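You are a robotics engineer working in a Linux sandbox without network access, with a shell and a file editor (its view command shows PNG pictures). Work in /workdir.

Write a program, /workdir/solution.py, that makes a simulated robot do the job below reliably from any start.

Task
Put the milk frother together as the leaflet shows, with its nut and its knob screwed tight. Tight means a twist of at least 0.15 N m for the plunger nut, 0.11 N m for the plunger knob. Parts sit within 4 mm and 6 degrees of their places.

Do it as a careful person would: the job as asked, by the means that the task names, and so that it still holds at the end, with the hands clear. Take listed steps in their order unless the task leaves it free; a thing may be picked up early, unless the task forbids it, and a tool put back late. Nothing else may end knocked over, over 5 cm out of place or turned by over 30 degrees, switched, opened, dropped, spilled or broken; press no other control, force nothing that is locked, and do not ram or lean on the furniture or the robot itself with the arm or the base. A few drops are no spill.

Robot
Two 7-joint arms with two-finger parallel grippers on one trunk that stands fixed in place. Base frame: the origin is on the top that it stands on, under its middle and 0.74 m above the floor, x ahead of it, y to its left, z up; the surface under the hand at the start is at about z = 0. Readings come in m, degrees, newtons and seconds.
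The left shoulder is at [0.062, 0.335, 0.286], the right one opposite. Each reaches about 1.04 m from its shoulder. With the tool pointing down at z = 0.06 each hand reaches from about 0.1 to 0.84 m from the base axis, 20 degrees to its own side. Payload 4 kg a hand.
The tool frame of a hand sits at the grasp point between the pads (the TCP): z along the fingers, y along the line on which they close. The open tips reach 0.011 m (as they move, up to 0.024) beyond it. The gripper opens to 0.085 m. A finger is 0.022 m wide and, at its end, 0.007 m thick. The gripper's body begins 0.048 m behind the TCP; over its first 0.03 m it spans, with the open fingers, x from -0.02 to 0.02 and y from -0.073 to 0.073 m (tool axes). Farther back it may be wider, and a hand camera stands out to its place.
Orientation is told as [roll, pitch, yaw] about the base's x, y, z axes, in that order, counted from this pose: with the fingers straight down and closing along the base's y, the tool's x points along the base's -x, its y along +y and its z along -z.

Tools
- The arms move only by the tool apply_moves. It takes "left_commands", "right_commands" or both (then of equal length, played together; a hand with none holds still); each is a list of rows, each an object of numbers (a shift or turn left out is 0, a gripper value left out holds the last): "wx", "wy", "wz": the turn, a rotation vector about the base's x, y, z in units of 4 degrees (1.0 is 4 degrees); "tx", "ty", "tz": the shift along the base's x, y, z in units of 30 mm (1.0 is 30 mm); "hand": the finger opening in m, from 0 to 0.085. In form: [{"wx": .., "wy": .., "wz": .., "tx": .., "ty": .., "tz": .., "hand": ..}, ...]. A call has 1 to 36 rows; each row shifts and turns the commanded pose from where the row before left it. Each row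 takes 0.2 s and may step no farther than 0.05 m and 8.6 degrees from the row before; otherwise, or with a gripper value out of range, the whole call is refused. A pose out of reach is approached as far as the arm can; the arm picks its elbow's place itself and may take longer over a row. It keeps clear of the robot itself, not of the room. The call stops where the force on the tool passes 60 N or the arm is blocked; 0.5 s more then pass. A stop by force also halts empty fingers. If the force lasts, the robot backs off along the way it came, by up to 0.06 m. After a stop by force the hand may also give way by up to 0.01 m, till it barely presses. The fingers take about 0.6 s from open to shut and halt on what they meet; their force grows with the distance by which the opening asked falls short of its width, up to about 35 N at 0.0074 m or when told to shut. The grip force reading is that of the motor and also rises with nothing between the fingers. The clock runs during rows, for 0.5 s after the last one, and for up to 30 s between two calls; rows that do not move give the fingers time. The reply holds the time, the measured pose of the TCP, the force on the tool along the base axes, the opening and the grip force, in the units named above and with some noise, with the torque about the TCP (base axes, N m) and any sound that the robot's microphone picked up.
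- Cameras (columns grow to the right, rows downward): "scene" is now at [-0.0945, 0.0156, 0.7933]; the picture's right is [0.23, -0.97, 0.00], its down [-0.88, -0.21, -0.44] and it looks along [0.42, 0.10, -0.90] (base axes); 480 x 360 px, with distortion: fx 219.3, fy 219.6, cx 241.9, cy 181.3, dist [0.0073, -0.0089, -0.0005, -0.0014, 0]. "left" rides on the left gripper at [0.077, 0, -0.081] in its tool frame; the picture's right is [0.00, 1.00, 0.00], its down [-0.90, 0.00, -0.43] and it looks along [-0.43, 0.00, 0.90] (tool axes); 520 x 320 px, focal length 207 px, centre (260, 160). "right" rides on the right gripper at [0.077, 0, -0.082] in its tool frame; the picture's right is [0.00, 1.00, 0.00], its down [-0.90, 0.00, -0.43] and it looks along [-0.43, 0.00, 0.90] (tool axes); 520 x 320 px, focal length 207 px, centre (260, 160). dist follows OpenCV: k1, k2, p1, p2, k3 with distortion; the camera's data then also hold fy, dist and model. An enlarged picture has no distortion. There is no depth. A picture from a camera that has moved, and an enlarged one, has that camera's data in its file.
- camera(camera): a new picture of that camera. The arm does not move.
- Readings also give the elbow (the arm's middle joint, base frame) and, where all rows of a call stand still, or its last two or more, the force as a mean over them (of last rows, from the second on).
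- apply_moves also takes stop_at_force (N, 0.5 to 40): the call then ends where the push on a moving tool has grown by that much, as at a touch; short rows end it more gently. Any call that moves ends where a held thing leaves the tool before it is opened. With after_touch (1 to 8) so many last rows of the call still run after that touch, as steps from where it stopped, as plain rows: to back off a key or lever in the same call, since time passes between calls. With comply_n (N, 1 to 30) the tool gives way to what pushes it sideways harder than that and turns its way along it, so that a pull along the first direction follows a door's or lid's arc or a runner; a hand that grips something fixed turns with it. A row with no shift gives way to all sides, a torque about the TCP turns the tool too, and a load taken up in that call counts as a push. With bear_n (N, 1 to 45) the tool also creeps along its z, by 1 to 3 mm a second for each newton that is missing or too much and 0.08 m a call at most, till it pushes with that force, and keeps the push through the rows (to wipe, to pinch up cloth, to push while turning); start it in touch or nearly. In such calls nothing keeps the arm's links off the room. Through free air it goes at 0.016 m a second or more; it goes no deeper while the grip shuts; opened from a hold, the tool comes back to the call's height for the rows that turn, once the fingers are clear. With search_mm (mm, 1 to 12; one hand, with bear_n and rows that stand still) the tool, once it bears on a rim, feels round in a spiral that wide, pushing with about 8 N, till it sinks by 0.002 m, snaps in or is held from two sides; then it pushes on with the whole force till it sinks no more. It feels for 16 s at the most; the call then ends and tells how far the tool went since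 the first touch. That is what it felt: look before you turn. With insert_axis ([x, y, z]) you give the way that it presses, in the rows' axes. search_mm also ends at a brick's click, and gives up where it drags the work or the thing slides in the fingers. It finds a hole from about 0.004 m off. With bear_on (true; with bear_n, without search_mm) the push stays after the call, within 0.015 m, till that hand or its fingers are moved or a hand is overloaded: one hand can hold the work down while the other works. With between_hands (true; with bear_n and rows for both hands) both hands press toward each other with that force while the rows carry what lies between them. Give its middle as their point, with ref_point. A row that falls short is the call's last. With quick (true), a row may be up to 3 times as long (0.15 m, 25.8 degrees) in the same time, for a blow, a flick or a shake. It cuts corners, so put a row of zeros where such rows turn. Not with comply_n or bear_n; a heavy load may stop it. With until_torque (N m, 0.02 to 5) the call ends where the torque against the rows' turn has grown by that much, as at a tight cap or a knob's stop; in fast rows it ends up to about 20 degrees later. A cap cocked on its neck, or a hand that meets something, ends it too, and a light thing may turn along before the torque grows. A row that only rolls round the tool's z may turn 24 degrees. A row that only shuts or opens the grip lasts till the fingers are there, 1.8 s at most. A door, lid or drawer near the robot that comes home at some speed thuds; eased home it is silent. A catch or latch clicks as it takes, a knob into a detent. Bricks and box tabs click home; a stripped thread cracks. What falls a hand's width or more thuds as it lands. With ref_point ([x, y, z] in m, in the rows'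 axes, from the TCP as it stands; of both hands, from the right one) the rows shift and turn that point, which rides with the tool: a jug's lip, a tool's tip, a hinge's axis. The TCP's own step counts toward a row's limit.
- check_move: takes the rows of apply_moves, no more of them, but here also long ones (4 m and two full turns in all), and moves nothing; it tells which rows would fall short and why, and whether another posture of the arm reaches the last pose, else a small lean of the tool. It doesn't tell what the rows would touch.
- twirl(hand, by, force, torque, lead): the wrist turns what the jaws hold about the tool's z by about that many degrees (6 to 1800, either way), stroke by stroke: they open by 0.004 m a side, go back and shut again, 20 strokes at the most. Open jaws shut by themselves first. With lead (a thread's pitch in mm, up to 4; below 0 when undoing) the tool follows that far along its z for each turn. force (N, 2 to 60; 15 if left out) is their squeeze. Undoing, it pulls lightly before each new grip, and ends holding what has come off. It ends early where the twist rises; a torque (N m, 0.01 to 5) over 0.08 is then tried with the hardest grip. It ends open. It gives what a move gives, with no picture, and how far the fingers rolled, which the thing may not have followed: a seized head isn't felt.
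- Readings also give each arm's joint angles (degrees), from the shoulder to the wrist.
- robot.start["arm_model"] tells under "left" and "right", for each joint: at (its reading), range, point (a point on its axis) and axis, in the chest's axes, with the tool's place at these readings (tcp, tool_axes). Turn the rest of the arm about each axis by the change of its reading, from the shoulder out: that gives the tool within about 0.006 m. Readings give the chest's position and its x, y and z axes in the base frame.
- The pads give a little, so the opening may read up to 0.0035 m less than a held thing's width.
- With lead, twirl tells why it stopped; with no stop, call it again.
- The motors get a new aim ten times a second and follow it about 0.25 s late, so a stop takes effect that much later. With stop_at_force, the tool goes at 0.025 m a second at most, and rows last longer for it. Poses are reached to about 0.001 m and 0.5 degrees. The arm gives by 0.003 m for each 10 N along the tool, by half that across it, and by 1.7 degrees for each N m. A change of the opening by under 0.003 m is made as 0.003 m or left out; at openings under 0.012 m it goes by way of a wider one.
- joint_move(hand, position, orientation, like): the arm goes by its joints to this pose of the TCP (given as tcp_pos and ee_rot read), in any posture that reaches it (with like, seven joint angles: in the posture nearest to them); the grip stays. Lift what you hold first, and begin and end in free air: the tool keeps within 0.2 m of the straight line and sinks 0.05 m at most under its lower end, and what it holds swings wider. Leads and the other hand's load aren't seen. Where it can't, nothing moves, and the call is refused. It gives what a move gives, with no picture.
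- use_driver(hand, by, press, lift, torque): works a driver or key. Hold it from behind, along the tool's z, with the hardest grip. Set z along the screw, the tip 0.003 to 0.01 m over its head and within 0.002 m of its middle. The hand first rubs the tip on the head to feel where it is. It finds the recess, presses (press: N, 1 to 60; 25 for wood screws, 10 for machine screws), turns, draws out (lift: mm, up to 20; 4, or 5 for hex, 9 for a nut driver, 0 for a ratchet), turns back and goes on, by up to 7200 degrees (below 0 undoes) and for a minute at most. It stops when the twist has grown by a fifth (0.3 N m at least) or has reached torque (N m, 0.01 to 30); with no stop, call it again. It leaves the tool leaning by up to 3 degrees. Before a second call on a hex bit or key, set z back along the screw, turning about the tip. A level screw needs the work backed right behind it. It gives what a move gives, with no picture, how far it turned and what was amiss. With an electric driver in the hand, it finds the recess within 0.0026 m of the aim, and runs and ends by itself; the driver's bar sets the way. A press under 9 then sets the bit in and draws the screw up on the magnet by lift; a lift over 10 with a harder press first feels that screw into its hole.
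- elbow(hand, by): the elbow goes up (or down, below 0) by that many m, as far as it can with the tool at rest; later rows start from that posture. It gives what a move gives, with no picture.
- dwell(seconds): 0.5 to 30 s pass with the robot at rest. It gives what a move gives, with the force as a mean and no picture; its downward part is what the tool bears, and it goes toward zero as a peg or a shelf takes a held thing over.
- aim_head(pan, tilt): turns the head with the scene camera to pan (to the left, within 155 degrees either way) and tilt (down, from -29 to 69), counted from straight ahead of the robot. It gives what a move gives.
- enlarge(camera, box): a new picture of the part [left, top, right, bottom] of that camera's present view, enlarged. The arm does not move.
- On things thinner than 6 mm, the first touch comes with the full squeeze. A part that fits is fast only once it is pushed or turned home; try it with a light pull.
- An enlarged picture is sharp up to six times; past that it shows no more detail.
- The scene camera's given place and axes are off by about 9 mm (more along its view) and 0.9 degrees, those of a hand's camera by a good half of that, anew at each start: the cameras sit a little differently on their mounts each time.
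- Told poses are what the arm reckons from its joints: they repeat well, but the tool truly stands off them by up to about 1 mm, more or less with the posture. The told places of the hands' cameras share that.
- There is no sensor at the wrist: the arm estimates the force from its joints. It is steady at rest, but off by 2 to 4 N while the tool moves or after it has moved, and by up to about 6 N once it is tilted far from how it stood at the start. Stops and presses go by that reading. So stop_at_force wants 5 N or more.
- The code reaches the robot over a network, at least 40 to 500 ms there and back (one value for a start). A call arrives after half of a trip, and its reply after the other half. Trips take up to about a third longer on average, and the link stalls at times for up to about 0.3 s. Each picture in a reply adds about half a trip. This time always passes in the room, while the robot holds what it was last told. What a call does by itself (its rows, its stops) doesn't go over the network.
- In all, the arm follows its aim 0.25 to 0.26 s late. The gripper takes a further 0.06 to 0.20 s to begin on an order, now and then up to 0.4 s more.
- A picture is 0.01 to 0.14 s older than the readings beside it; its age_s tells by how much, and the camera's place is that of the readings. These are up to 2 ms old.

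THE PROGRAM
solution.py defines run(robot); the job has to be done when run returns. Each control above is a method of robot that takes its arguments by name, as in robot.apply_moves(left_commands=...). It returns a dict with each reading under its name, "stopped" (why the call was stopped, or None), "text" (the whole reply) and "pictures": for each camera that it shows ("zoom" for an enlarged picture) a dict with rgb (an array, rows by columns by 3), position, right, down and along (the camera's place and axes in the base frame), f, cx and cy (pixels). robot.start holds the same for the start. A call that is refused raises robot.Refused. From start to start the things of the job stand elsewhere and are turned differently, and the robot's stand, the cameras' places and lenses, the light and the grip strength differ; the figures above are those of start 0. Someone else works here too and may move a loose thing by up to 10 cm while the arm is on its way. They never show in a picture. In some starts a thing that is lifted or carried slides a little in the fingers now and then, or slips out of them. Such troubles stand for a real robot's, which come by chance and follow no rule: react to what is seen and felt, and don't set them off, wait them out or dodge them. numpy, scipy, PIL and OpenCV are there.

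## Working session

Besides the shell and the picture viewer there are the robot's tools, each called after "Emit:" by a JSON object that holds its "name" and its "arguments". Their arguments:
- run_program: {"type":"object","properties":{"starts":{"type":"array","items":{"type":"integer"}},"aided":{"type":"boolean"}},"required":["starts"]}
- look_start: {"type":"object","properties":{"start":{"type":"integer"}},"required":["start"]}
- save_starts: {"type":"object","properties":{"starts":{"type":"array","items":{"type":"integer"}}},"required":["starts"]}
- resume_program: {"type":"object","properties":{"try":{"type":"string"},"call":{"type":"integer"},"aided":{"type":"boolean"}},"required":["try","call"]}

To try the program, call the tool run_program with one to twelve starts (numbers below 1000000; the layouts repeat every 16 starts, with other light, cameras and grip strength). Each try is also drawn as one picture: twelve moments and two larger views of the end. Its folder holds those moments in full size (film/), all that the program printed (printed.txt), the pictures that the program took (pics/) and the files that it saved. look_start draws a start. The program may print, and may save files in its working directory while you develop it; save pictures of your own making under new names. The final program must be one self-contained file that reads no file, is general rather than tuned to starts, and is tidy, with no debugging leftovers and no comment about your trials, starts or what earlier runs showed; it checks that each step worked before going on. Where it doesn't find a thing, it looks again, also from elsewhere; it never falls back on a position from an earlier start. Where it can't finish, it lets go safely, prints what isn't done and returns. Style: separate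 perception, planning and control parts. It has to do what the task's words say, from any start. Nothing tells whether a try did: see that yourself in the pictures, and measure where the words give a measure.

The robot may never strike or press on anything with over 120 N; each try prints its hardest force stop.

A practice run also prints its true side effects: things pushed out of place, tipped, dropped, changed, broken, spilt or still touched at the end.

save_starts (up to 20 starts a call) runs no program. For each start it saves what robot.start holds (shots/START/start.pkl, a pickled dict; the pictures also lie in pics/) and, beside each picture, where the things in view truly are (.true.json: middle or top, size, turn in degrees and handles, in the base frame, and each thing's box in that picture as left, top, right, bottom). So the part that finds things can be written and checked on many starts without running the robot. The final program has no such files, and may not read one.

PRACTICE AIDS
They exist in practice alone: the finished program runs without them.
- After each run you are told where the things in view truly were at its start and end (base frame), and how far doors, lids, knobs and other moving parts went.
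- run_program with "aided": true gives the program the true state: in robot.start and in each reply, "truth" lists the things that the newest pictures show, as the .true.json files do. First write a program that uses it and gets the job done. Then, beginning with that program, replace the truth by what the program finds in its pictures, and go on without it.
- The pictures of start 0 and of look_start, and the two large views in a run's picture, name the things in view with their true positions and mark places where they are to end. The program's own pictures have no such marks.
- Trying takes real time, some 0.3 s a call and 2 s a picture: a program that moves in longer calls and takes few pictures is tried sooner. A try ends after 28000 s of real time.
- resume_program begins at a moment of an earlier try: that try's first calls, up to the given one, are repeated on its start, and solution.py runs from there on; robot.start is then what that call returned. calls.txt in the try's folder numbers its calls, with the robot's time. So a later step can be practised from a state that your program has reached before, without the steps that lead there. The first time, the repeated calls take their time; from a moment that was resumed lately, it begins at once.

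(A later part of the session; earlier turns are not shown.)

```bash
cd /workdir && cat src/d_planning.py
```

```text
# ======================================================================================
# Planning
# ======================================================================================

SIDES = ('left', 'right')
FINGERTIP, OPEN_FINGERTIP = 0.024, 0.011    # beyond the TCP, with the fingers nearly shut and wide open
PAD_HALF_WIDTH = 0.011
FINGER_ROOM = 0.02          # how much wider than a part the fingers open
READY = 0.085               # how far back from a part the hand looks at it
ROD_IN_VIEW = (0.035, 0.04, 0.11)       # where, in the tool frame, no held part hides the rod's tip
WRENCH_SLOPE, WRENCH_TURN = 32.0, 25.0  # of the hand that takes the nut from the side
WRIST_END = 162.0           # strokes of the wrist go from minus this to plus this
TRAVEL_HEIGHT = 0.24
CEILING = 0.775             # shelves may hang above this
JOINT_SPEED = 17.0
IMPOSSIBLE = 500.0          # plans are costed in seconds; this much rules one out
MAST = [(0, 0, 0.02, 0.06), (0, 0, 0.06, 0.055)] + [
    (-0.125 * (z - 0.1), 0, z, 0.035) for z in np.arange(0.1, 0.85, 0.04)]


def hand_balls(opening):
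    """Balls (x, y, z, radius in the tool frame) that fill the hand and wrist."""
    y = opening / 2
    tips = [(x, s * (y + 0.005), 0.016, 0.008) for x in (-0.004, 0.004) for s in (-1, 1)]
    fingers = [(0, s * (y + out), z, radius) for s in (-1, 1)
               for out, z, radius in ((0.007, -0.002, 0.012), (0.016, -0.025, 0.017))]
    body = [(0, across, -0.062, 0.022) for across in (-0.052, -0.026, 0, 0.026, 0.052)]
    camera = [(0.078, 0, -0.092, 0.024)] + [(0.055, s, -0.15, 0.024) for s in (-0.025, 0.025)]
    wrist = [(0, 0, -z, radius) for z, radius in ((0.108, 0.042), (0.15, 0.048), (0.19, 0.048), (0.23, 0.048),
                                                  (0.27, 0.058), (0.31, 0.058))]
    return np.array(tips + fingers + body + camera + wrist)


def rolling(balls):
    """Balls that cover these at any roll of the tool."""
    rolls = pose(0 * UP, rotation(np.arange(60, 360, 60)[:, None] * UP))
    return np.concatenate([balls, *balls_at(rolls, balls[length(balls[:, :2]) > 0.04])])


def straight_grasp(part):
    """The pose in the tool frame of a part that is held along its axis."""
    return pose((FINGERTIP - part.reach + part.grip) * UP, TOOL_DOWN)


def held_balls(part, grasp):
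    """The hand's balls, and small ones on the outside of a part that has this pose in the tool frame."""
    points = [radius * heading(bearing) + height * UP
              for radius, bottom, top in part.drums for height in np.arange(bottom, top, 0.05)
              for bearing in np.arange(0, 360, 45 if radius > 0.02 else 120)]
    return np.r_[hand_balls(part.width), np.c_[carry(grasp, points), np.full(len(points), 0.002)]]


def balls_at(poses, balls):
    centres = carry(poses, balls[:, :3])
    return np.concatenate([centres, np.broadcast_to(balls[:, 3:], centres.shape[:-1] + (1,))], -1)


def gap(balls, others):
    """Least distance from each set of balls to the others."""
    row = balls.reshape(-1, 4)
    pieces = np.array_split(row, 1 + len(row) * len(others) // 500_000)
    nearest = np.concatenate([(cdist(piece[:, :3], others[:, :3]) - others[:, 3]).min(1) for piece in pieces])
    return (nearest - row[:, 3]).reshape(balls.shape[:-1]).min(-1)


def shortfall(room, wanted, least=0.0):
    """The cost of having less room than is wanted."""
    share = np.clip((wanted - room) / (wanted - least), 0, None)
    return 20 * share ** 2 + IMPOSSIBLE * (share > 1)


def outside_box(excess):
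    """Signed distance to a box or drum, from how far a point is beyond each pair of its faces."""
    return length(np.maximum(excess, 0)) + np.minimum(excess.max(-1), 0)


class Chain:
    """The kinematics of one arm."""

    def __init__(self, start, side):
        model = start['arm_model'][side]
        chest = pose(start['chest position'], np.array(start['chest axes']).T)
        self.at, self.limits = np.array(model['at']), np.array(model['range'])
        self.points = carry(chest, model['point'])
        self.axes = unit(model['axis']) @ chest[:3, :3].T
        self.tool = chest @ pose(model['tcp'], np.array(model['tool_axes']).T)
        self.foot = self.points[0] * FLAT
        self.column = np.array([(*self.foot[:2], z, 0.055) for z in np.linspace(0.03, self.points[1, 2], 7)])

    def forward(self, joints):
        """Tool poses, joint places and joint axes for these joint angles."""
        spins = rotation((joints - self.at)[..., None] * self.axes)
        steps = pose(self.points - (spins @ self.points[..., None])[..., 0], spins)
        link, points, directions = np.eye(4), [], []
        for index in range(7):
            link = link @ steps[..., index, :, :]
            points.append(link[..., :3, :3] @ self.points[index] + origin(link))
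            directions.append(link[..., :3, :3] @ self.axes[index])
        return link @ self.tool, np.stack(points, -2), np.stack(directions, -2)

    def inverse(self, targets, joints, rounds, moving=1.0):
        """The least change of the moving joints that reaches the targets, and whether it does."""
        for _ in range(rounds):
            tools, points, directions = self.forward(joints)
            miss = np.concatenate([origin(targets) - origin(tools),
                                   0.3 * np.radians(turn_between(tools, targets))], -1)
            sweep = np.cross(directions, origin(tools)[..., None, :] - points)
            effect = np.swapaxes(np.concatenate([sweep, 0.3 * directions], -1), -1, -2) * moving
            back = np.swapaxes(effect, -1, -2)
            step = (back @ np.linalg.solve(effect @ back + 1e-4 * np.eye(6), miss[..., None]))[..., 0]
            joints = joints + np.degrees(step) / np.maximum(1, 2 * np.abs(step).max(-1, keepdims=True))
        return joints, length(miss) < 0.002

    def postures(self, targets, swivels, present):
        """Postures that reach the targets, elbow up or like the present one, each with its target's index."""
        wrists = origin(backed(targets, 0.31)) - self.foot
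        bearings = np.degrees(np.arctan2(wrists[:, 1], wrists[:, 0])) * self.axes[0, 2]
        seeds = np.array([(-swivel, 20, swivel, 100, 0, bend, roll)
                          for swivel in swivels for bend in (60, -50) for roll in (-90, 90)], float)
        index = np.repeat(np.arange(len(targets)), len(seeds))
        joints = np.tile(seeds, (len(targets), 1))
        joints[:, 0] += bearings[index]
        if abs(present[2]) > 20:
            index, joints = np.r_[index, :len(targets)], np.r_[joints, [present] * len(targets)]
        joints, reached = self.inverse(targets[index], joints, 20, np.array([1, 1, 0, 1, 1, 1, 1]))
        joints = (joints + 180) % 360 - 180
        good = reached & (self.slack(joints) > 0) & (np.abs(joints[:, 0]) < 150)
        _, first = np.unique(np.c_[index, np.round(joints / 5)][good], axis=0, return_index=True)
        return joints[good][first], index[good][first]

    def follow(self, routes, joints):
        """The postures that the arm goes through along each route, and whether it gets through."""
        path, through = [], True
        for stage in range(routes.shape[-3]):
            joints, reached = self.inverse(routes[..., stage, :, :], joints, 3)
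            path.append(joints)
            through = through & reached
        return np.stack(path, -2), through

    def wrist(self, joints):
        """The last joint's angle, counted about the tool's z."""
        return joints[..., 6] * np.sign(dot(self.axes[6], self.tool[:3, 2]))

    def strokes(self, tool, joints):
        """The postures that the arm goes through as its wrist turns a downward tool from end to end."""
        joints = self.inverse(tool, joints, 10)[0]
        turns = np.linspace(0, self.wrist(joints) + np.array([-WRIST_END, WRIST_END]), 20).T
        return self.follow(turned(tool, turns[..., None] * UP, origin(tool)), np.stack([joints] * 2))[0].reshape(-1, 7)

    def slack(self, joints):
        """Degrees left to the nearest joint limit, straight elbow or straight wrist."""
        limits = np.minimum(joints - self.limits[:, 0], self.limits[:, 1] - joints).min(-1)
        return np.minimum(limits, np.minimum(joints[..., 3] - 12, np.abs(joints[..., 5]) - 8))

    def balls(self, joints, hand):
        """Balls that fill the hand, the forearm and the upper arm."""
        tools, points, _ = self.forward(joints)
        shoulder, elbow, wrist = points[..., 1, :], points[..., 3, :], points[..., 5, :]
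        links = [end + share * (elbow - end) for end in (wrist, shoulder) for share in np.linspace(0.15, 1, 6)]
        links = np.stack(links, -2)
        links = np.concatenate([links, np.full(links.shape[:-1] + (1,), 0.055)], -1)
        return np.concatenate([balls_at(tools, hand), links], -2)


class Scene:
    """What is known of the table: the loose things, the board and the big things at the back."""

    def __init__(self):
        self.things = {}
        self.board = self.backdrop = self.walls = None

    def lay_out(self, board, backdrop, robot):
        """No wall stands between the bare stretches of the table and the robot's balls."""
        self.board, self.backdrop = board, backdrop
        beside = robot[:, None, :3] + (robot[:, None, 3:] + 0.06) * heading(np.arange(0, 360, 45))
        self.walls = ConvexHull(np.r_[backdrop.bare, beside.reshape(-1, 3)][:, :2]).equations

    def off_board(self, points):
        """Signed distance to the board's outline, positive beside it."""
        local = (points - origin(self.board.place)) @ self.board.place[:3, :2]
        return outside_box(np.abs(local) - self.board.half_size)

    def ground(self, points):
        return BOARD_TOP * (self.off_board(points) < 0)

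    def room_to_things(self, balls, ignore=()):
        points, room = balls[..., :3], np.ones(balls.shape[:-1])
        for name, place in self.things.items():
            if name in ignore:
                continue
            drums = [(0, *drum) for drum in PARTS[name].drums] + [HANDLE] * (name == JUG)
            local = (points - origin(place)) @ place[:3, :3]
            for offset, radius, bottom, top in drums:
                excess = np.stack([np.hypot(local[..., 0] - offset, local[..., 1]) - radius,
                                   np.abs(local[..., 2] - (bottom + top) / 2) - (top - bottom) / 2], -1)
                room = np.minimum(room, outside_box(excess))
        return (room - balls[..., 3]).min(-1)

    def room_to_backdrop(self, balls):
        """The leaflet, and whatever else hides much of the table, is taken to lean back from its foot."""
        height = balls[..., 2]
        room = np.maximum(0.49 * height - 0.87 * self.backdrop.depth(balls), height - 0.28)
        return (room - 1.4 * balls[..., 3]).min(-1)

    def room_to_walls(self, balls):
        return -(balls[..., :2] @ self.walls[:, :2].T + self.walls[:, 2] + balls[..., 3:]).max((-1, -2))

    def risk(self, balls, ignore=()):
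        """The cost of passing through these sets of balls, one path for each leading index."""
        bulk = balls[..., balls.reshape(-1, *balls.shape[-2:])[0, :, 3] > 0.01, :]
        cost = shortfall(self.room_to_things(balls, ignore).min(-1), 0.02, -0.002)
        cost += shortfall((bulk[..., 2] - bulk[..., 3] - self.ground(bulk[..., :3])).min((-1, -2)), 0.008, -0.004)
        cost += shortfall(CEILING - (bulk[..., 2] + bulk[..., 3]).max((-1, -2)), 0.012)
        cost += shortfall(self.room_to_backdrop(bulk).min(-1), 0.03, -0.015)
        cost += shortfall(gap(balls, np.array(MAST)).min(-1), 0.03, -0.005)
        return cost + shortfall(self.room_to_walls(bulk).min(-1), 0.055, 0.02)


def spun_round(tools, pivots, step=15):
    """Tool poses at every turn about the vertical through their pivots, along a new first axis."""
    turns = np.arange(0, 360, step)[:, None] * UP
    return turned(tools, turns.reshape(-1, *(1,) * (tools.ndim - 2), 3), pivots)


def aimed(tools, point, spot):
    """Tool poses shifted so that the point lies at that spot of the tool's frame."""
    return shifted(tools, point - carry(tools, [spot])[..., 0, :])


def raised(tools, name=None):
    """Tool poses lifted to where the hand, with that part in it, passes over everything."""
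    height = TRAVEL_HEIGHT + 0.07 * (name in (PLUNGER, LOADED))
    return shifted(tools, np.maximum(height - origin(tools)[..., 2:], 0) * UP)


def total_cost(plans):
    return sum(plan.cost for plan in plans)


def grasps(part, place, floor):
    """Tool poses that take a part across its axis, how far each leans from it, and how shallow it is."""
    axis = place[:3, 2]
    level = np.cross(UP, axis) if abs(axis[2]) < 0.9999 else np.array([0.0, 1.0, 0.0])
    facing = axes(-axis, np.cross(axis, level))
    spin, lean = (grid.ravel() for grid in np.meshgrid(np.arange(0, 360, 15), np.arange(-180, 180, 5)))
    frames = facing @ rotation(spin[:, None] * UP) @ rotation(lean[:, None] * [0, 1, 0])
    x, y, z = np.moveaxis(frames, -1, 0)
    lean = np.minimum(np.abs(lean), 180 - np.abs(lean)) if part.reversible else np.abs(lean)

    # A slanted pad takes the part nearer to its low corner, which stays off the floor or the disc.
    centre = origin(place) + part.grip * axis
    normal, depth = (axis, part.grip - part.disc) if part.disc else (UP, centre[2] - floor - 0.0005)
    aside = np.clip(0.012 * (x @ normal), -0.006, 0.006)
    sag = (PAD_HALF_WIDTH - np.abs(aside)) * np.abs(x @ normal) + (part.width / 2 + 0.012) * np.abs(y @ normal)
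    reach = np.minimum(np.maximum(part.reach, 0.0001 * lean),
                       (depth - 0.001 - sag) / np.maximum(-z @ normal, 0.1))
    fingertip = np.interp(part.width, (0.05, 0.085), (FINGERTIP, OPEN_FINGERTIP))
    tools = pose(centre + aside[:, None] * x + (reach - fingertip)[:, None] * z, frames)
    usable = (angle(z, -UP) < 68) & (reach > -0.0006) & ((lean > 15) | (lean % 10 == 0))
    if part.disc:
        usable &= lean <= 35
    return tools[usable], lean[usable], np.maximum(part.reach - reach, 0)[usable]


@dataclass
class Plan:
    side: str
    stations: np.ndarray    # the poses that the tool goes through
    joints: np.ndarray      # the posture at the first of them
    via: np.ndarray         # a posture on the way there, or None
    swept: np.ndarray       # balls that cover the arm on its way there and along the route
    cost: float


class Planner:
    """Chooses where and how the arms go, from their present postures."""

    def __init__(self, scene, arms):
        self.scene, self.arms = scene, arms

    def other(self, side):
        return self.arms['left' if side == 'right' else 'right']

    def transfers(self, side, ends, hand, ignore, past):
        """Ways by the joints to each of these postures: straight, shoulder first and shoulder last.

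        Returns, for each way, the posture halfway, the swept balls and the cost.
        """
        chain, joints, shoulder = self.arms[side].chain, self.arms[side].joints, np.arange(7) == 0
        vias = np.stack([(joints + ends) / 2, np.where(shoulder, ends, joints), np.where(shoulder, joints, ends)], 1)
        corners, share = vias[:, :, None], np.linspace(0.2, 1, 5)[:, None]
        legs = [joints + share * (corners - joints), corners + share * (ends[:, None, None] - corners)]
        swept = chain.balls(np.concatenate(legs, 2), hand)
        costs = (self.scene.risk(swept, ignore) + [0, 6, 6]
                 + shortfall(self.scene.room_to_things(swept).min(-1), 0.025, 0.005)
                 + shortfall(gap(swept, self.other(side).chain.column).min(-1), 0.07, 0.04))
        return vias, swept, costs + (shortfall(gap(swept, self.other(side).balls()).min(-1), 0.05) if past else 0)

    def cheapest(self, sides, stations, costs, hand, ignore=(), swivels=(0,), extra=None, past=False):
        """The best of many routes, for one of these arms that goes by its joints to the route's start.

        `extra` adds costs by first postures and swept balls. With `past`, the other arm stays where it is.
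        """
        stations = np.stack(np.broadcast_arrays(*stations)).reshape(len(stations), -1, 4, 4)
        if stations.shape[1] == 0:
            return None
        routes = route(*stations)
        balls = balls_at(routes, hand)
        costs = np.ravel(costs) + self.scene.risk(balls, ignore)
        plans = []
        for side in sides:
            chain, joints, column = self.arms[side].chain, self.arms[side].joints, self.other(side).chain.column
            rough = (costs + shortfall(gap(balls, chain.column).min(-1), 0.06, 0.025)
                     + shortfall(gap(balls, column).min(-1), 0.09, 0.04))
            short = np.argsort(rough)[:min(150, np.sum(rough < IMPOSSIBLE))]
            starts, index = chain.postures(routes[short, 0], swivels, joints) if len(short) else ([], [])
            if not len(index):
                continue
            index = short[index]
            paths, through = chain.follow(routes[index], starts)
            swept = chain.balls(paths, hand)
            totals = (rough[index] + self.scene.risk(swept, ignore) + IMPOSSIBLE * ~through
                      + shortfall(gap(swept, column).min(-1), 0.07, 0.04)
                      + shortfall(chain.slack(paths).min(-1), 14, 2)
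                      + np.abs(starts - joints).max(-1) / JOINT_SPEED + np.abs(starts[:, 2]) / 30
                      + (0 if extra is None else extra(starts, swept)))
            few = np.argsort(totals)[:24]
            vias, swings, tolls = self.transfers(side, starts[few], hand, ignore, past)
            rank, way = np.unravel_index(np.argmin(totals[few, None] + tolls), tolls.shape)
            best = few[rank]
            plans.append(Plan(side, stations[:, index[best]], starts[best], vias[rank, way] if way else None,
                              np.r_[swings[rank, way], swept[best]].reshape(-1, 4), totals[best] + tolls[rank, way]))
        return min((plan for plan in plans if plan.cost < IMPOSSIBLE), key=lambda plan: plan.cost, default=None)

    def rest(self, side, avoid):
        """A place, high up and near the arm's own foot, where it waits clear of the given balls."""
        foot, hand = self.arms[side].chain.foot, hand_balls(self.arms[side].opening)
        places = np.array([foot + reach * heading(np.sign(foot[1]) * bearing) + height * UP
                           for bearing in (-50, -30, -10, 15, 35) for reach in (0.27, 0.36) for height in (0.3, 0.36)])
        return self.cheapest([side], [spun_round(pose(places, TOOL_DOWN), places, 60)], 0, hand, past=True,
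                             extra=lambda _, swept: shortfall(gap(swept[:, -1], avoid), 0.13, 0.01))

    def look(self, sides, point, height):
        """A pose at that height from which the hand's camera looks down on a point."""
        tools = np.stack([aimed(pose(point, TOOL_DOWN), point, (ahead, 0, height - point[2]))
                          for ahead in (0.05, -0.02, -0.1)])
        return self.cheapest(sides, [spun_round(tools, point, 30)], np.tile([0, 1, 5], 12), hand_balls(0.085))

    def peer(self, sides):
        """A pose from which an empty hand looks down into the jug."""
        tip = origin(self.scene.things[JUG]) + (JUG_FLOOR + ROD_LENGTH) * UP
        return self.cheapest(sides, [spun_round(aimed(pose(tip, TOOL_DOWN), tip, ROD_IN_VIEW), tip, 30)], 0,
                             hand_balls(0.085))

    def calibration(self, side):
        """Poses from which the hand's camera sees the jug's rim from several sides and distances."""
        rim = origin(self.scene.things[JUG]) + RIM_HEIGHT * UP
        stations = [spun_round(aimed(pose(rim, rotation(yaw * UP) @ TOOL_DOWN), rim, spot), rim)
                    for yaw, *spot in ((0, 0.04, 0, 0.185), (30, 0.06, 0, 0.1), (80, 0.04, 0.07, 0.1),
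                                       (130, 0.04, -0.07, 0.1), (170, 0.04, 0, 0.155))]
        return self.cheapest([side], stations, 0, hand_balls(0.085))

    def pick(self, sides, name, place, near=None):
        """Stations: above the part, ready to take it, at it. With `near`, the hand is about ready at that pose."""
        part = PARTS[name].as_it_lies(place)
        on_table = origin(place)[2] + lowest(part, place[:3, 2]) < BOARD_TOP / 2
        tools, lean, shallow = grasps(part, place, 0 if on_table else BOARD_TOP)
        ready, hand = backed(tools, READY), hand_balls(part.width + FINGER_ROOM)
        tips = balls_at(tools, hand[:4])
        low = tips[..., 2] - tips[..., 3] < BOARD_TOP
        over_edge = low * np.clip(0.012 - self.scene.off_board(tips[..., :3]), 0, None)
        costs = lean / 3 + 1000 * shallow + 15 * (lean > part.lean) + 2000 * on_table * over_edge.max(-1)
        if near is not None:
            costs += IMPOSSIBLE * ((length(turn_between(near, ready)) > 32)
                                   | (length(origin(near) - origin(ready)) > 0.05))
        return self.cheapest(sides, [raised(ready, name), ready, tools], costs, hand,
                             (name, PLUNGER) if name == LOADED else (name,))

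    def free_spots(self, reach):
        """Level places up to so far along the board that have room for a part, the roomiest first."""
        spots = carry(self.scene.board.place, [(along, across, 0) for along in np.arange(-reach, reach + 0.01, 0.03)
                                               for across in (-0.06, 0, 0.06)])
        spots = spots[np.abs(self.scene.off_board(spots) - 0.01) > 0.048]
        spots[:, 2] = self.scene.ground(spots)
        room = self.scene.room_to_things(np.c_[spots + 0.005 * UP, np.zeros(len(spots))][:, None], (LOADED,))
        return spots[np.argsort(-room)[:np.sum(room > 0.05)]]

    def set_down(self, side, part, grasp, spots):
        """Stations: above a spot, the held part on it as upright as the hand allows, the hand drawn back."""
        tool = np.linalg.inv(grasp)
        lean = angle(tool[:3, 2], -UP)
        tilts = np.array([tilt for tilt in part.drops if lean - 66 < tilt <= lean or tilt == 180])
        frames = rotation(tilts[:, None] * unit(np.cross(UP, tool[:3, 2]) + 1e-6 * FLAT))
        places = pose(spots[:, None] - lowest(part, frames[..., 2])[:, None] * UP, frames)
        tools = spun_round(places @ tool, origin(places), 20)
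        stations = [raised(tools, part.name), tools, raised(backed(tools, READY), part.name)]
        costs = np.broadcast_to(tilts * (1 + (tilts > 25)), tools.shape[:-2])
        return self.cheapest([side], stations, costs, held_balls(part, grasp), (part.name,))

    def fitting(self, side, part, grasp):
        """Stations: where the camera sees past the held part to the jug, the part over its place, the part in it."""
        jug = origin(self.scene.things[JUG])
        if part.name in (PLUNGER, LOADED):
            mouth, spot, depth = jug + RIM_HEIGHT * UP, (0.05, 0.08, 0.2), RIM_HEIGHT - JUG_FLOOR
        else:
            mouth, spot, depth = jug + (JUG_FLOOR + ROD_LENGTH) * UP, ROD_IN_VIEW, 0.005 if part.name == KNOB else 0.06
        tools = spun_round(upright(mouth) @ np.linalg.inv(grasp), mouth)
        hand = held_balls(part, grasp)
        stations = [aimed(tools, mouth, spot), shifted(tools, 0.02 * UP), shifted(tools, -depth * UP)]
        if part.name == KNOB:
            return self.cheapest_for_strokes(side, stations, hand, (JUG, PLUNGER))
        return self.cheapest([side], stations, 0, hand, (JUG, PLUNGER))

    def fitters(self, part):
        """The arms that get at the jug well with a part that they hold straight."""
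        plans = list(filter(None, (self.fitting(side, part, straight_grasp(part)) for side in self.arms)))
        return [plan.side for plan in plans if plan.cost < min(plan.cost for plan in plans) + 20]

    def cheapest_for_strokes(self, side, stations, hand, ignore, past=False):
        """The best route for an arm whose wrist then goes to and fro, which also swings the elbow."""
        plan = self.cheapest([side], stations, 0, rolling(hand), ignore, past=past,
                             extra=lambda starts, _: np.abs(starts[:, 6]) / 8)
        if plan is None:
            return None
        chain = self.arms[side].chain
        swept = chain.balls(chain.strokes(plan.stations[-1], plan.joints), hand)
        cost = plan.cost + self.scene.risk(swept, ignore)
        return replace(plan, swept=np.r_[plan.swept, swept.reshape(-1, 4)], cost=cost) if cost < IMPOSSIBLE else None

    def twirl(self, side, foot, past=False):
        """Stations for a hand that turns the rod from above: over it, at it."""
        tools = spun_round(pose(foot + (ROD_LENGTH - 0.004) * UP, TOOL_DOWN), foot, 60)
        return self.cheapest_for_strokes(side, [shifted(tools, 0.11 * UP), tools], hand_balls(0.02), (LOADED,), past)

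    def wrench(self, top, foot):
        """Stations for the other hand, which comes from the side to the nut, turns it and leaves."""
        chain, hand = self.arms[top.side].chain, rolling(hand_balls(0.02))
        waiting, working = (chain.balls(chain.inverse(tool, top.joints, 10)[0], hand) for tool in top.stations)
        elbows = chain.balls(chain.strokes(top.stations[-1], top.joints)[4::5], hand[:0])
        working = np.r_[working, elbows.reshape(-1, 4)]

        def crowding(_, swept):
            low = swept[..., 0, 2] < 0.1
            return shortfall(np.where(low, gap(swept, working), gap(swept, waiting)).min(-1), 0.04, 0.015)

        nut = foot + (SEATS[NUT] + NUT_THREAD + PARTS[NUT].grip + 0.002) * UP
        level = axes(heading(0.0) * np.cos(np.radians(WRENCH_SLOPE)) - UP * np.sin(np.radians(WRENCH_SLOPE)), -UP)
        tools = spun_round(backed(pose(nut, level), FINGERTIP - 0.007), nut, 5)
        ready, ends = backed(tools, 0.06), turned(tools, -WRENCH_TURN * UP, nut)
        stations = [raised(backed(tools, 0.13)), ready, tools, between(tools, ends, 2)[:, 0], ends, tools, ready]
        return self.cheapest([self.other(top.side).side], stations, 0, hand_balls(PARTS[NUT].width + FINGER_ROOM),
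                             (LOADED,), (-50, -25, 0, 25, 50), crowding)

    def two_hands(self, foot):
        """Plans for a hand on the rod and a hand on the nut, with the plunger standing there."""
        tops = [self.twirl(side, foot) for side in self.arms]
        pairs = [(top, self.wrench(top, foot)) for top in tops if top is not None]
        return min((pair for pair in pairs if pair[1] is not None), key=total_cost, default=None)

    def workplace(self, place):
        """An arm to carry the plunger from that place, and a spot where both hands get at it well."""
        picks = list(filter(None, (self.pick([side], LOADED, place) for side in self.arms)))
        best, least = None, np.inf
        for spot in sorted(self.free_spots(0.3), key=lambda spot: -spot[2]):
            pair = self.two_hands(spot)
            work = np.inf if pair is None else total_cost(pair) + 10 * (spot[2] < BOARD_TOP)
            for pick in picks if work < least else ():
                tools = spun_round(shifted(pick.stations[-1], spot - origin(place)), spot, 20)
                put = self.cheapest([pick.side], [raised(tools, LOADED), tools], 0, hand_balls(0.02), (LOADED,))
                if put is not None and work + pick.cost + put.cost < least:
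                    best, least = (pick.side, spot), work + pick.cost + put.cost
            if least < 25:
                break
        if best is None:
            raise Trouble('there is no room to screw the nut down')
        return best
```

```bash
cd /workdir && cat src/f_lookout.py
```

```text
# ======================================================================================
# Looking: the cameras keep the scene up to date
# ======================================================================================

# The share of an outline that a picture has to bear out: of a bare circle, a part in the open, a part on the rod.
CLEAR, SURE, FAINT = 0.5, 0.4, 0.22


class Lookout:
    def __init__(self, rig):
        self.rig, self.scene = rig, rig.scene
        self.leads = {name: [] for name in PARTS if name != LOADED}     # of loose parts: (score, middle)
        self.misses = []        # (name, place) where a close look found nothing
        self.sides = []         # the arms whose cameras are calibrated

    def middle(self, name):
        return carry(self.scene.things[name], [PARTS[name].middle * UP])[0]

    def know(self, name, place):
        self.scene.things[name] = place
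        self.leads[name] = [(1.0, self.middle(name))]

    def forget(self, name):
        """A part no longer lies where it did."""
        self.leads.pop(name, None)
        self.scene.things.pop(name, None)
        if name == LOADED:
            self.scene.things.pop(PLUNGER, None)

    def doubt(self, name):
        """A part is not where it was thought to be."""
        middle = self.middle(name)
        self.misses.append((name, middle))
        self.leads[name] = [lead for lead in self.leads[name] if length(lead[1] - middle) > 0.02]
        del self.scene.things[name]
        self.follow_leads(name)

    def follow_leads(self, name):
        """Take a part to be where it was seen best."""
        if self.leads[name]:
            middle = max(self.leads[name], key=lambda lead: lead[0])[1]
            if name not in self.scene.things or length((middle - self.middle(name)) * FLAT) > 0.012:
                foot = middle * FLAT + self.scene.ground(middle) * UP
                self.scene.things[name] = upright(foot)

    def in_sight(self, view, name, middle):
        """Whether neither the robot nor another thing stands between the camera and a part at that place."""
        line = np.c_[middle + np.linspace(0, 0.8, 50)[:, None] * (view.eye - middle), np.zeros(50)]
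        return gap(line, self.rig.balls()) > 0 and (name == JUG or self.scene.room_to_things(line, (name,)) > 0)

    def glance(self, camera, point, span):
        """Look round a point for all the loose parts. The jug, once measured, is left to closer looks."""
        view = camera.look(point, span)
        grid = table_grid(point, 0.7 * span)
        for name, leads in self.leads.items():
            if name == JUG and len(self.sides) == len(SIDES):
                continue
            for index, (score, middle) in enumerate(leads):
                searched = np.abs(middle - point)[:2].max() < 0.7 * span - 0.05 and view.shows(middle)
                if searched and self.in_sight(view, name, middle):
                    leads[index] = (score / 2, middle)
            for score, middle in sightings(view, name, grid):
                score *= 1 if self.in_sight(view, name, middle) else 0.4
                score *= 0.3 ** sum(length(middle - miss) < 0.02 for missed, miss in self.misses if missed == name)
                if self.scene.off_board(middle) < 0.25 and (name == JUG or self.scene.backdrop.depth(middle) < 0.02):
                    leads.append((score, middle))
            leads[:] = [lead for lead in leads if lead[0] > (0.04 if name == PLUNGER else 0.1)]
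            self.follow_leads(name)

    def scan(self):
        for point in carry(self.scene.board.place, [(along, 0, 0) for along in (0, -0.27, 0.27)]):
            self.glance(self.rig.head, point, 0.45)

    def survey(self):
        """Find the board and the parts with the head's camera, turning the head where need be."""
        for pan in (None, 20, -20, 60, -60):
            if pan is not None:
                self.rig.link.call('aim_head', pan=pan, tilt=60)
            view = self.rig.head.look()
            try:
                board = Board(view)
            except Trouble:
                continue
            feet = [(*arm.chain.foot, 0.13) for arm in self.rig.arms.values()]
            self.scene.lay_out(board, Backdrop(view, board), np.r_[feet, self.rig.balls()])
            self.scan()
            return
        raise Trouble('the board is not in view')

    def visit(self, point, height=0.33):
        """Look at a place with whichever hand gets there best."""
        plan = self.rig.planner.look(self.sides or SIDES, point, height)
        if plan is None or not self.rig.make_room(plan):
            return None
        arm = self.rig.start(plan, 'look round')
        self.glance(arm.camera, point, 0.35)
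        return arm

    def well_seen(self, name):
        return any(score > PARTS[name].plain for score, _ in self.leads[name])

    def check_lead(self, name):
        """Go and look at the place where a part is thought to be."""
        arm = self.visit(self.middle(name) * FLAT)
        if name in self.scene.things and not self.well_seen(name):
            if arm is None or name == JUG:
                self.doubt(name)
            else:
                self.inspect(arm, name)

    def whereabouts(self, name):
        """Where a loose part is; while that is in doubt, the head and then the hands search the table."""
        if not self.well_seen(name):
            self.scan()
        places = [(0, 0), (0.25, 0), (-0.25, 0), (0, -0.2), (0.3, -0.2), (-0.3, -0.2), (0.42, 0.1), (-0.42, 0.1)]
        for point in carry(self.scene.board.place, np.c_[places, np.zeros(len(places))]):
            if name in self.scene.things and not self.well_seen(name):
                self.check_lead(name)
            if self.well_seen(name):
                return self.scene.things[name]
            self.visit(point)
        self.misses = [miss for miss in self.misses if miss[0] != name]
        raise Trouble(f'the {name} is nowhere to be seen')

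    def peer(self):
        """Look down into the jug with an empty hand; return its arm."""
        for _ in range(3):
            arm = self.rig.begin(self.rig.planner.peer(self.sides), 'look into the jug')
            if self.see_jug(arm):
                return arm
        raise Trouble('the jug does not stay in its place')

    def lose(self, name):
        """A part has left the hand. Unless it is in its place in the jug, it has to be searched for."""
        self.forget(name)
        self.leads[name] = []
        with suppress(Trouble):
            if self.in_place(self.peer(), name):
                del self.leads[name]

    def inspect(self, arm, name):
        """Look closely at a loose part; tell whether it is there."""
        middle = self.middle(name)
        view = arm.camera.look(middle, 2 * PARTS[name].radius + 0.04)
        seen = [view.slide(seen, middle[2]) for _, seen in sightings(view, name, table_grid(middle, 0.04))]
        for guess in seen[:2] + [middle]:
            place, score = lying_place(view, name, guess)
            if score > SURE:
                self.know(name, place)
                return True
        self.doubt(name)
        return False

    def rim_middles(self, view, middle, reach):
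        return [view.slide(seen, self.scene.ground(seen) + RIM_HEIGHT)
                for _, seen in sightings(view, JUG, table_grid(middle, reach))[:3]]

    def calibrate(self, side):
        """Find how a hand's camera truly sits, from five pictures of the jug's rim."""
        for _ in range(4):
            before = origin(self.whereabouts(JUG))
            plan = self.rig.planner.calibration(side)
            arm = self.rig.begin(plan, 'look at the jug')
            arm.grip(0.085)
            self.glance(arm.camera, before + 0.05 * UP, 0.3)
            shift = origin(self.whereabouts(JUG)) - before
            if length(shift) > 0.035 or length(origin(arm.pose) - origin(plan.stations[0])) > 0.01:
                continue
            rim, views, middles = before + shift + RIM_HEIGHT * UP, [], []
            for station in plan.stations:
                arm.go(shifted(station, shift))
                views.append(arm.camera.look(rim, 0.16))
                middles.append((self.rim_middles(views[-1], rim, 0.07) + [rim])[0])
            mount, rim, share = fit_rim(views, middles, np.repeat([5, 0.6], 3))
            if share > 0.15:
                arm.camera.mount = mount
                for view in views:
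                    view.camera = view.camera @ mount
                foot = rim - RIM_HEIGHT * UP
                self.know(JUG, pose(foot, rotation(handle_bearing(views, foot) * UP)))
                self.sides.append(side)
                return
        raise Trouble(f'the {side} camera did not get a good view of the jug')

    def correct_survey(self, jug):
        """Shift the board and the leaflet by what the head's camera was off at the jug."""
        shift = (origin(self.scene.things[JUG]) - jug) * FLAT
        if length(shift) < 0.035:
            self.scene.board.place = self.scene.backdrop.place = shifted(self.scene.board.place, shift)

    def see_jug(self, arm):
        """Look at the jug from close above; tell whether it stands near where it was thought to."""
        jug = self.scene.things[JUG]
        for span in (0.17, 0.4):
            view = arm.camera.look(origin(jug) + RIM_HEIGHT * UP, span)
            foot = self.jug_foot(view, origin(jug), span / 2)
            if foot is not None:
                moved = length(foot - origin(jug)) > 0.01
                frame = rotation(handle_bearing([view], foot) * UP) if moved else jug[:3, :3]
                self.know(JUG, pose(foot, frame))
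                if PLUNGER not in self.leads and PLUNGER in self.scene.things:
                    self.scene.things[PLUNGER] = shifted(self.scene.things[PLUNGER], foot - origin(jug))
                return not moved
        raise Trouble('the jug is not in view')

    def jug_foot(self, view, near, reach):
        """Where the jug stands, told by the lid on it or by its rim."""
        if not self.leads.get(LID):
            seat, middle = (JUG_FLOOR + SEATS[LID]) * UP, LID_FLANGE.middle * UP
            seen = [view.slide(seen, self.scene.ground(seen) + seat[2] + middle[2])
                    for _, seen in sightings(view, LID, table_grid(near, reach) + seat)]
            for guess in [near + seat + middle] + seen[:3]:
                foot, score = standing_place([view], LID_FLANGE, guess - middle, 0.004, 0)
                if score > CLEAR:
                    return foot - seat
        rim = near + RIM_HEIGHT * UP
        for middle in self.rim_middles(view, rim, reach) + [rim]:
            _, middle, share = fit_rim([view], [middle], np.full(6, 0.001))
            if share > 0.2:
                return middle - RIM_HEIGHT * UP
        return None

    def see_rod(self, arm, foot):
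        """The foot of the plunger, told by its tip, when it stands near that place."""
        view = arm.camera.look(foot + ROD_LENGTH * UP, 0.03)
        foot, score = standing_place([view], ROD_END, foot, 0.005, 0)
        if score < SURE:
            raise Trouble('the tip of the rod is not in view')
        return foot

    def see_rod_in_jug(self, arm):
        foot = self.see_rod(arm, origin(self.scene.things[JUG]) + JUG_FLOOR * UP)
        self.scene.things[PLUNGER] = upright(foot)
        return foot

    def in_place(self, arm, name):
        """Whether a part is where it belongs in the jug, for a hand that looks straight down into that."""
        if name == KNOB:
            return self.see_knob(arm) is not None
        try:
            foot = self.see_rod_in_jug(arm)
        except Trouble:
            return False
        if name in (PLUNGER, LOADED):
            return True
        seat = foot + SEATS[name] * UP
        view = arm.camera.look(seat, 0.11)
        if name == LID:
            return standing_place([view], LID_FLANGE, seat, 0.004, 0)[1] > CLEAR
        heights = [0] if name == NUT else np.arange(0, 0.07, 0.01)
        return any(colour_round_rod(view, seat + height * UP) == PARTS[name].colour for height in heights)

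    def see_from_side(self, arm, name, near, across, along):
        """Where a part on the rod is, for a hand that looks from the side."""
        part = PARTS[name]
        view = arm.camera.look(near + part.middle * UP, 2 * part.radius + 0.01)
        seen, score = standing_place([view], part, near, across, along, behind_fingers(arm.pose, arm.opening, view.eye))
        if score < FAINT:
            raise Trouble(f'the {name} is not in view on the rod')
        return seen

    def nut_gap(self, arm, sieve):
        nut = self.see_from_side(arm, NUT, sieve + (SEATS[NUT] - SEATS[FINE] + NUT_THREAD / 2) * UP, 0.002, 0.004)
        return nut[2] - sieve[2] - (SEATS[NUT] - SEATS[FINE])

    def see_mesh(self, arm, foot):
        """How the fine sieve is turned on the plunger that stands there."""
        middle = foot + (SEATS[FINE] + PARTS[FINE].disc / 2) * UP
        return mesh_bearing(arm.camera.look(middle, 0.075), middle)

    def see_knob(self, arm):
        """Where the knob is on the rod, or None."""
        near = origin(self.scene.things[PLUNGER]) + (SEATS[KNOB] + 0.003) * UP
        view = arm.camera.look(near + PARTS[KNOB].middle * UP, 0.05)
        knob, score = standing_place([view], PARTS[KNOB], near, 0.001, 0.004)
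        return knob if score > SURE else None

    def see_knob_round(self, arm, near):
        """The same from two sides, while the wrist goes back round the knob."""
        views = []
        for wrist in (0, -WRIST_END):
            arm.wind_to(wrist)
            views.append(arm.camera.look(near + PARTS[KNOB].middle * UP, 0.05))
        knob, score = standing_place(views, PARTS[KNOB], near, 0.002, 0.002)
        return knob if score > SURE else None

    def see_grasp(self, arm, part, grasp):
        """The pose in the tool frame of a held part that had this one."""
        tool = arm.pose
        if arm.holds(part):
            view = arm.camera.look(carry(tool @ grasp, [part.middle * UP])[0], 2 * part.radius + 0.02)
            place, score = held_place(view, part, tool @ grasp, tool, arm.opening)
            if score > SURE:
                return np.linalg.inv(tool) @ place
        raise Trouble(f'the {part.name} is not in the hand as it should be')
```

```bash
cd /workdir && cat src/g_job.py
```

```text
# ======================================================================================
# The job
# ======================================================================================

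PITCH = 0.001               # of both threads
NUDGES = np.r_[np.zeros((2, 3)), 0.0012 * heading([0, 180, 90, 270])]       # to feel for a hole with
PRESS = 23.0                # on the wheel, so that it holds about 0.2 N m before it slips round
WEDGE_HEIGHT = 0.0375       # of the TCP over the knob's underside, with the fingertips on its shoulder
KNOB_TWIST = 0.1            # the least that the wrist reads of the twist of a tight knob at rest (N m)


class Job:
    def __init__(self, robot):
        self.rig = Rig(robot)
        self.scene, self.planner, self.lookout = self.rig.scene, self.rig.planner, Lookout(self.rig)
        self.arm = self.held = self.grasp = None       # the arm, the part free in its hand, its pose there

    def steps(self):
        """What is to be done, in the leaflet's order."""
        yield 'find the parts', self.find_parts
        yield 'put the plunger into the jug', lambda: self.fit(PLUNGER, self.into_jug)
        for name in (COARSE, SPACER, FINE, NUT):
            yield f'put the {name} on the rod', lambda name=name: self.fit(name, self.onto_rod)
        yield 'screw the nut tight', self.screw_nut
        yield 'put the plunger back into the jug', lambda: self.fit(LOADED, self.into_jug)
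        yield 'put the lid on', lambda: self.fit(LID, self.onto_rod)
        yield 'screw the knob on tight', self.screw_knob

    def find_parts(self):
        for arm in self.rig.arms.values():
            arm.go(shifted(arm.pose, (0.36 - origin(arm.pose)[2]) * UP))
        self.lookout.survey()
        jug = origin(self.lookout.whereabouts(JUG))
        for side in SIDES:
            if side not in self.lookout.sides:
                self.lookout.calibrate(side)
        self.lookout.correct_survey(jug)

    # ---------------------------------------------------------------- Taking and putting down

    def best_pick(self, name, sides):
        place = self.scene.things[name]
        return self.planner.pick(sides, name, place) or self.planner.pick(SIDES, name, place)

    def approach(self, name, sides):
        """Bring a hand to where it is ready to take a loose part; return it with its plan."""
        for detours in range(8):
            place = self.lookout.whereabouts(name)
            plan = self.best_pick(name, sides)
            if plan is None:
                arm = self.lookout.visit(origin(place), TRAVEL_HEIGHT)
                if arm is None:
                    self.lookout.doubt(name)
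                elif name in self.scene.things:
                    self.lookout.inspect(arm, name)
                continue
            arm = self.rig.begin(plan, f'reach the {name}')
            arm.grip(PARTS[name].as_it_lies(place).width + FINGER_ROOM)
            self.lookout.glance(arm.camera, origin(place), 0.3)
            if name not in self.scene.things or length(origin(self.scene.things[name]) - origin(place)) > 0.025:
                continue
            arm.go(plan.stations[1])
            if self.lookout.inspect(arm, name):
                plan = self.planner.pick([arm.side], name, self.scene.things[name], near=arm.pose)
                if (plan is not None and np.abs(plan.joints - arm.joints)[[2, 4, 6]].max() < 45
                        and plan.cost < (self.best_pick(name, sides) or plan).cost + 3 + 6 * detours):
                    return arm, plan
            arm.go(raised(arm.pose))
        raise Trouble(f'no way was found to take the {name}')

    def take(self, arm, name, place, stations):
        """Shut the hand on a part and lift it."""
        part = PARTS[name].as_it_lies(place)
        above, ready, tool = stations
        if abs(arm.opening - part.width - FINGER_ROOM) > 0.005:
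            arm.grip(part.width + FINGER_ROOM)
        arm.settle(ready, backed(tool, 0.015))
        if arm.touch(tool, 0.003):
            if length(origin(arm.pose) - origin(tool)) > 0.003:
                raise Trouble(f'the hand met something on its way to the {name}')
            arm.go(backed(arm.pose, 0.001))
        arm.grip(SHUT)
        if not arm.holds(part):
            raise Trouble(f'the hand missed the {name}')
        self.arm, self.held, self.grasp = arm, part, np.linalg.inv(arm.pose) @ place
        self.lookout.forget(name)
        arm.go(ready, above, step=0.015)
        self.check_grasp()

    def check_grasp(self):
        self.grasp = self.lookout.see_grasp(self.arm, self.held, self.grasp)
        if self.held.reversible and self.grasp[2, 2] > 0:
            self.grasp = turned(self.grasp, 180 * self.grasp[:3, 0], carry(self.grasp, [self.held.middle * UP])[0])

    def well_held(self):
        return self.held is PARTS[self.held.name] and angle(self.grasp[:3, 2], -UP) <= self.held.lean

    def pick(self, name, sides):
        """Take a loose part in one of these hands. If it lies badly for that, it is first stood on the board."""
        for _ in range(6):
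            if self.held is None:
                arm, plan = self.approach(name, sides)
                self.take(arm, name, self.scene.things[name], plan.stations)
            if self.well_held() and self.arm.side in sides:
                return self.arm
            self.set_down()
        raise Trouble(f'the {name} could not be taken straight')

    def set_down(self, *wished):
        """Stand the held part on the board, at the spot wished for if it can be."""
        arm, part = self.arm, self.held
        choices = [spot[None] for spot in wished] + [self.planner.free_spots(0.18)[:12:2], self.planner.free_spots(0.3)]
        plans = (self.planner.set_down(arm.side, part, self.grasp, spots) for spots in choices)
        plan = next(filter(None, plans), None)
        self.rig.begin(plan, f'put the {part.name} down')
        tool = plan.stations[1]
        arm.go(shifted(tool, 0.012 * UP), step=0.015)
        arm.touch(shifted(tool, -0.004 * UP))
        spot = origin(tool @ self.grasp) * FLAT
        self.lookout.know(part.name, upright(spot + self.scene.ground(spot) * UP))
        self.held = None
        arm.withdraw()

    # ---------------------------------------------------------------- Fitting

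    def fit(self, name, put):
        """Take a part, unless it is in its place already, put it there and see that it is there."""
        if name in self.lookout.leads or self.held is not None:
            arm = self.pick(name, self.planner.fitters(PARTS[name]) or SIDES)
            put(arm)
            self.held = None
            if angle(arm.pose[:3, 2], -UP) > 12 or not self.lookout.in_place(arm, name):
                self.lookout.lose(name)
        if name in self.lookout.leads:
            raise Trouble(f'the {name} is not in its place')

    def go_to_jug(self, part):
        """Go to where the camera sees past a held part to the jug; return that pose."""
        for _ in range(4):
            self.rig.begin(self.planner.fitting(self.arm.side, part, self.grasp), f'fit the {part.name}')
            if part.name == KNOB:
                tip = origin(self.scene.things[PLUNGER]) + ROD_LENGTH * UP
                self.arm.wind_to(-WRIST_END)
                self.arm.go(aimed(self.arm.pose, tip, ROD_IN_VIEW))
            if self.lookout.see_jug(self.arm):
                return self.arm.pose
        raise Trouble('the jug does not stay in its place')

    def tool_for(self, foot):
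        """The tool pose, turned as little as may be, that has the held part upright at that place."""
        self.check_grasp()
        if not self.well_held():
            raise Trouble(f'the {self.held.name} has swung in the fingers')
        return pose(foot, axes(UP, (self.arm.pose @ self.grasp)[:3, 0])) @ np.linalg.inv(self.grasp)

    def into_jug(self, arm):
        self.go_to_jug(self.held)
        floor = origin(self.scene.things[JUG]) + JUG_FLOOR * UP
        tool = self.tool_for(floor)
        arm.settle(shifted(tool, (RIM_HEIGHT + 0.03) * UP), shifted(tool, (RIM_HEIGHT + 0.012) * UP))
        if not arm.touch(shifted(tool, 0.008 * UP), 0.005):
            arm.touch(shifted(tool, -0.006 * UP))
        if origin(arm.pose)[2] > origin(tool)[2] + 0.015:
            raise Trouble(f'the {self.held.name} did not go down into the jug')
        arm.release()
        arm.go(raised(arm.pose), aimed(tool, floor + ROD_LENGTH * UP, ROD_IN_VIEW))

    def start_on_rod(self, arm):
        """Set the held part's bore over the rod's tip; return the pose from which the rod was seen."""
        outlook = self.go_to_jug(self.held)
        for nudge in NUDGES:
            tip = self.lookout.see_rod_in_jug(arm) + ROD_LENGTH * UP
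            tool = self.tool_for(tip + nudge)
            arm.settle(shifted(tool, 0.02 * UP), shifted(tool, 0.003 * UP))
            arm.touch(shifted(tool, -0.009 * UP))
            if origin(arm.pose)[2] < origin(tool)[2] - 0.003:
                return outlook
            arm.go(shifted(tool, 0.02 * UP), outlook)
        raise Trouble(f'the {self.held.name} does not go onto the rod')

    def onto_rod(self, arm):
        """Take a part down the rod and through the middle of the jug's mouth, and let it slide to its seat."""
        outlook = self.start_on_rod(arm)
        start = arm.pose
        mouth = shifted(start, origin(self.scene.things[JUG]) + (RIM_HEIGHT + 0.006) * UP - origin(start @ self.grasp))
        arm.touch(mouth, 0.005)
        for nudge in NUDGES:
            arm.touch(shifted(mouth, nudge), 0.005)
            caught = arm.touch(shifted(mouth, nudge - (0.018 if self.held.name == LID else 0.023) * UP), 0.002)
            if self.held.name == LID or not caught:
                arm.release()
                arm.go(shifted(start, 0.03 * UP), outlook)
                return
        raise Trouble(f'the {self.held.name} does not go into the jug')

    # ---------------------------------------------------------------- The nut

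    def out_of_jug(self, side):
        for _ in range(4):
            plan = self.planner.pick([side], LOADED, self.scene.things[PLUNGER])
            arm = self.rig.begin(plan, 'reach the rod')
            arm.grip(PARTS[LOADED].width + FINGER_ROOM)
            if self.lookout.see_jug(arm):
                before = origin(self.scene.things[PLUNGER])
                foot = self.lookout.see_rod_in_jug(arm)
                self.take(arm, LOADED, upright(foot), shifted(plan.stations, foot - before))
                return
        raise Trouble('the jug does not stay in its place')

    def hands_to_plunger(self):
        """Stand the plunger where both hands get at it; return the hand above it and the other hand's plan."""
        for _ in range(4):
            if self.held is not None:
                self.set_down()
            out = LOADED in self.lookout.leads
            pair = self.planner.two_hands(origin(self.lookout.whereabouts(LOADED))) if out else None
            if pair is None:
                side, spot = self.planner.workplace(self.scene.things[LOADED if out else PLUNGER])
                if out:
                    self.pick(LOADED, [side])
                else:
                    self.out_of_jug(side)
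                self.set_down(spot)
                continue
            before = origin(self.scene.things[LOADED])
            self.rig.begin(pair[1], 'reach the nut')
            top = self.rig.start(self.planner.twirl(pair[0].side, before, past=True), 'reach the rod')
            self.lookout.glance(top.camera, before, 0.3)
            if LOADED in self.scene.things and self.lookout.inspect(top, LOADED):
                shift = origin(self.scene.things[LOADED]) - before
                if length(shift) < 0.008:
                    return top, replace(pair[1], stations=shifted(pair[1].stations, shift))
        raise Trouble('the plunger could not be stood where both hands get at it')

    def screw_nut(self):
        """One hand holds the nut while the other turns the rod up through it; then the nut is turned tight."""
        top, wrench = self.hands_to_plunger()
        side = self.rig.arms[wrench.side]
        _, ready, at_nut = wrench.stations[:3]
        foot = origin(self.scene.things[LOADED])
        side.grip(PARTS[NUT].width + FINGER_ROOM)
        side.go(ready)
        nut = self.lookout.see_from_side(side, NUT, foot + (SEATS[NUT] + NUT_THREAD / 2) * UP, 0.004, 0.004)
        side.settle(shifted(at_nut, nut - foot - (SEATS[NUT] + NUT_THREAD) * UP))
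        self.grip_nut(side)
        self.run_nut_down(top, side, foot)
        self.turn_nut_tight(top, side, foot)
        top.withdraw()
        side.go(ready, wrench.stations[0])

    def grip_nut(self, arm):
        arm.grip(SHUT)
        if not arm.holds(PARTS[NUT]):
            raise Trouble('the hand missed the nut')

    def run_nut_down(self, top, side, foot):
        """The sieves rise with each stroke until they meet the nut."""
        top.grip(0.016)
        top.wind_to(WRIST_END)
        foot = self.lookout.see_rod(top, foot)
        tool = pose(foot + (ROD_LENGTH - 0.004) * UP, axes(-UP, top.pose[:3, 0]))
        top.settle(backed(tool, 0.04), tool)
        fine, idle = foot + SEATS[FINE] * UP, 0
        for _ in range(14):
            top.grip(SHUT)
            top.spin(2 * WRIST_END, PITCH * 2 * WRIST_END / 360)
            top.grip(0.016)
            before, fine = fine, self.lookout.see_from_side(side, FINE, fine, 0.002, 0.002)
            idle = idle + 1 if fine[2] - before[2] < PITCH / 3 else 0
            if idle >= 2 and self.lookout.nut_gap(side, fine) < 0.0015:
                return
            top.wind_to(WRIST_END)
        raise Trouble('the nut does not run down its thread')

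    def turn_nut_tight(self, top, side, foot):
        """The rod is pressed down so that the wheel holds on the board. The nut is tight when it turns that along."""
        top.go(backed(top.pose, 0.045))
        top.grip(SHUT)
        side.touch(shifted(side.pose, -(NUT_THREAD + 0.002) * UP), 0.001)
        side.grip(PARTS[NUT].width + 0.01)
        foot = self.lookout.see_rod(top, foot)
        top.settle(shifted(pose(foot, top.pose[:3, :3]), (ROD_LENGTH + FINGERTIP + 0.002) * UP))
        start, slipped = side.pose, 0.0
        with top.pressing(PRESS, top.upthrust()):
            bearing = self.lookout.see_mesh(top, foot)
            for _ in range(8):
                self.grip_nut(side)
                arc = turned(side.pose, np.linspace(0, -WRENCH_TURN, 7)[:, None] * UP, foot)
                side.move(rows_along(arc))
                side.grip(PARTS[NUT].width + 0.01)
                side.settle(*arc[::-3], start)
                before, bearing = bearing, self.lookout.see_mesh(top, foot)
                slipped += (before - bearing + 45) % 90 - 45
                if slipped > 45:
                    return
        raise Trouble('the nut does not get tight')

    # ---------------------------------------------------------------- The knob

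    def start_knob(self, arm):
        outlook = self.start_on_rod(arm)
        self.held = None
        self.turn_knob(arm)
        arm.go(raised(arm.pose), outlook)

    def turn_knob(self, arm):
        """One stroke. A light push keeps the plunger from turning along."""
        arm.grip(SHUT)
        arm.sink(0.002)
        arm.wind_to(WRIST_END, -PITCH * 2 * WRIST_END / 360)
        arm.release()

    def turn_knob_tight(self, arm, knob):
        """The fingertips press on the knob's shoulder, so that the wheel holds in the jug; tell whether it is tight."""
        arm.settle(pose(knob + WEDGE_HEIGHT * UP, axes(-UP, arm.pose[:3, 0])))
        unloaded = arm.upthrust()
        arm.grip(SHUT)
        with arm.pressing(PRESS, unloaded):
            arm.spin(-45, step=5)
            twist, gripped = arm.twist(), arm.holds(PARTS[KNOB])
            arm.grip(PARTS[KNOB].width + 0.012)
        return gripped and twist - arm.twist() > KNOB_TWIST

    def screw_knob(self):
        """The knob sinks with each stroke until it is on its seat."""
        self.fit(KNOB, self.start_knob)
        arm, part = self.arm, PARTS[KNOB]
        self.go_to_jug(part)
        arm.grip(part.width + 0.012)
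        knob, heights = self.lookout.see_knob(arm), []
        while knob is not None and len(heights) < 16:
            heights.append(knob[2] - origin(self.scene.things[PLUNGER])[2] - SEATS[KNOB])
            if len(heights) < 4 or heights[-3] - heights[-1] > 0.7 * PITCH or heights[-1] > 0.002:
                tool = pose(knob + (part.grip - part.reach + FINGERTIP) * UP, axes(-UP, arm.pose[:3, 0]))
                arm.settle(backed(tool, 0.035 * (len(heights) == 1)), tool)
                self.turn_knob(arm)
            elif self.turn_knob_tight(arm, knob):
                arm.withdraw()
                return
            knob = self.lookout.see_knob_round(arm, knob)
        arm.withdraw()
        self.lookout.lose(KNOB)
        raise Trouble('the knob does not get tight')

    # ---------------------------------------------------------------- Trouble

    def let_go(self):
        """Put down what is held, take both hands out of the way and see where the jug stands."""
        if self.held is not None and self.arm.holds(self.held):
            with reported():
                self.arm.go(raised(self.arm.pose, self.held.name))
                self.set_down()
        for arm in sorted(self.rig.arms.values(), key=lambda arm: -origin(arm.pose)[2]):
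            with reported():
                arm.withdraw()
        if self.held is not None and not self.arm.holds(self.held):
            self.lookout.lose(self.held.name)
            self.held = None
        with reported():
            self.rig.retire()

    def attempt(self, task, step):
        for _ in range(6):
            with reported(f'Trying to {task}: '):
                step()
                return True
            self.let_go()
        return False


@contextmanager
def reported(preface=''):
    try:
        yield
    except Trouble as trouble:
        print(f'{preface}{trouble}')


def run(robot):
    job = Job(robot)
    steps = list(job.steps())
    while steps and job.attempt(*steps[0]):
        del steps[0]
    print('Not done: ' + '; '.join(task for task, _ in steps) if steps else 'The frother is put together.')
```

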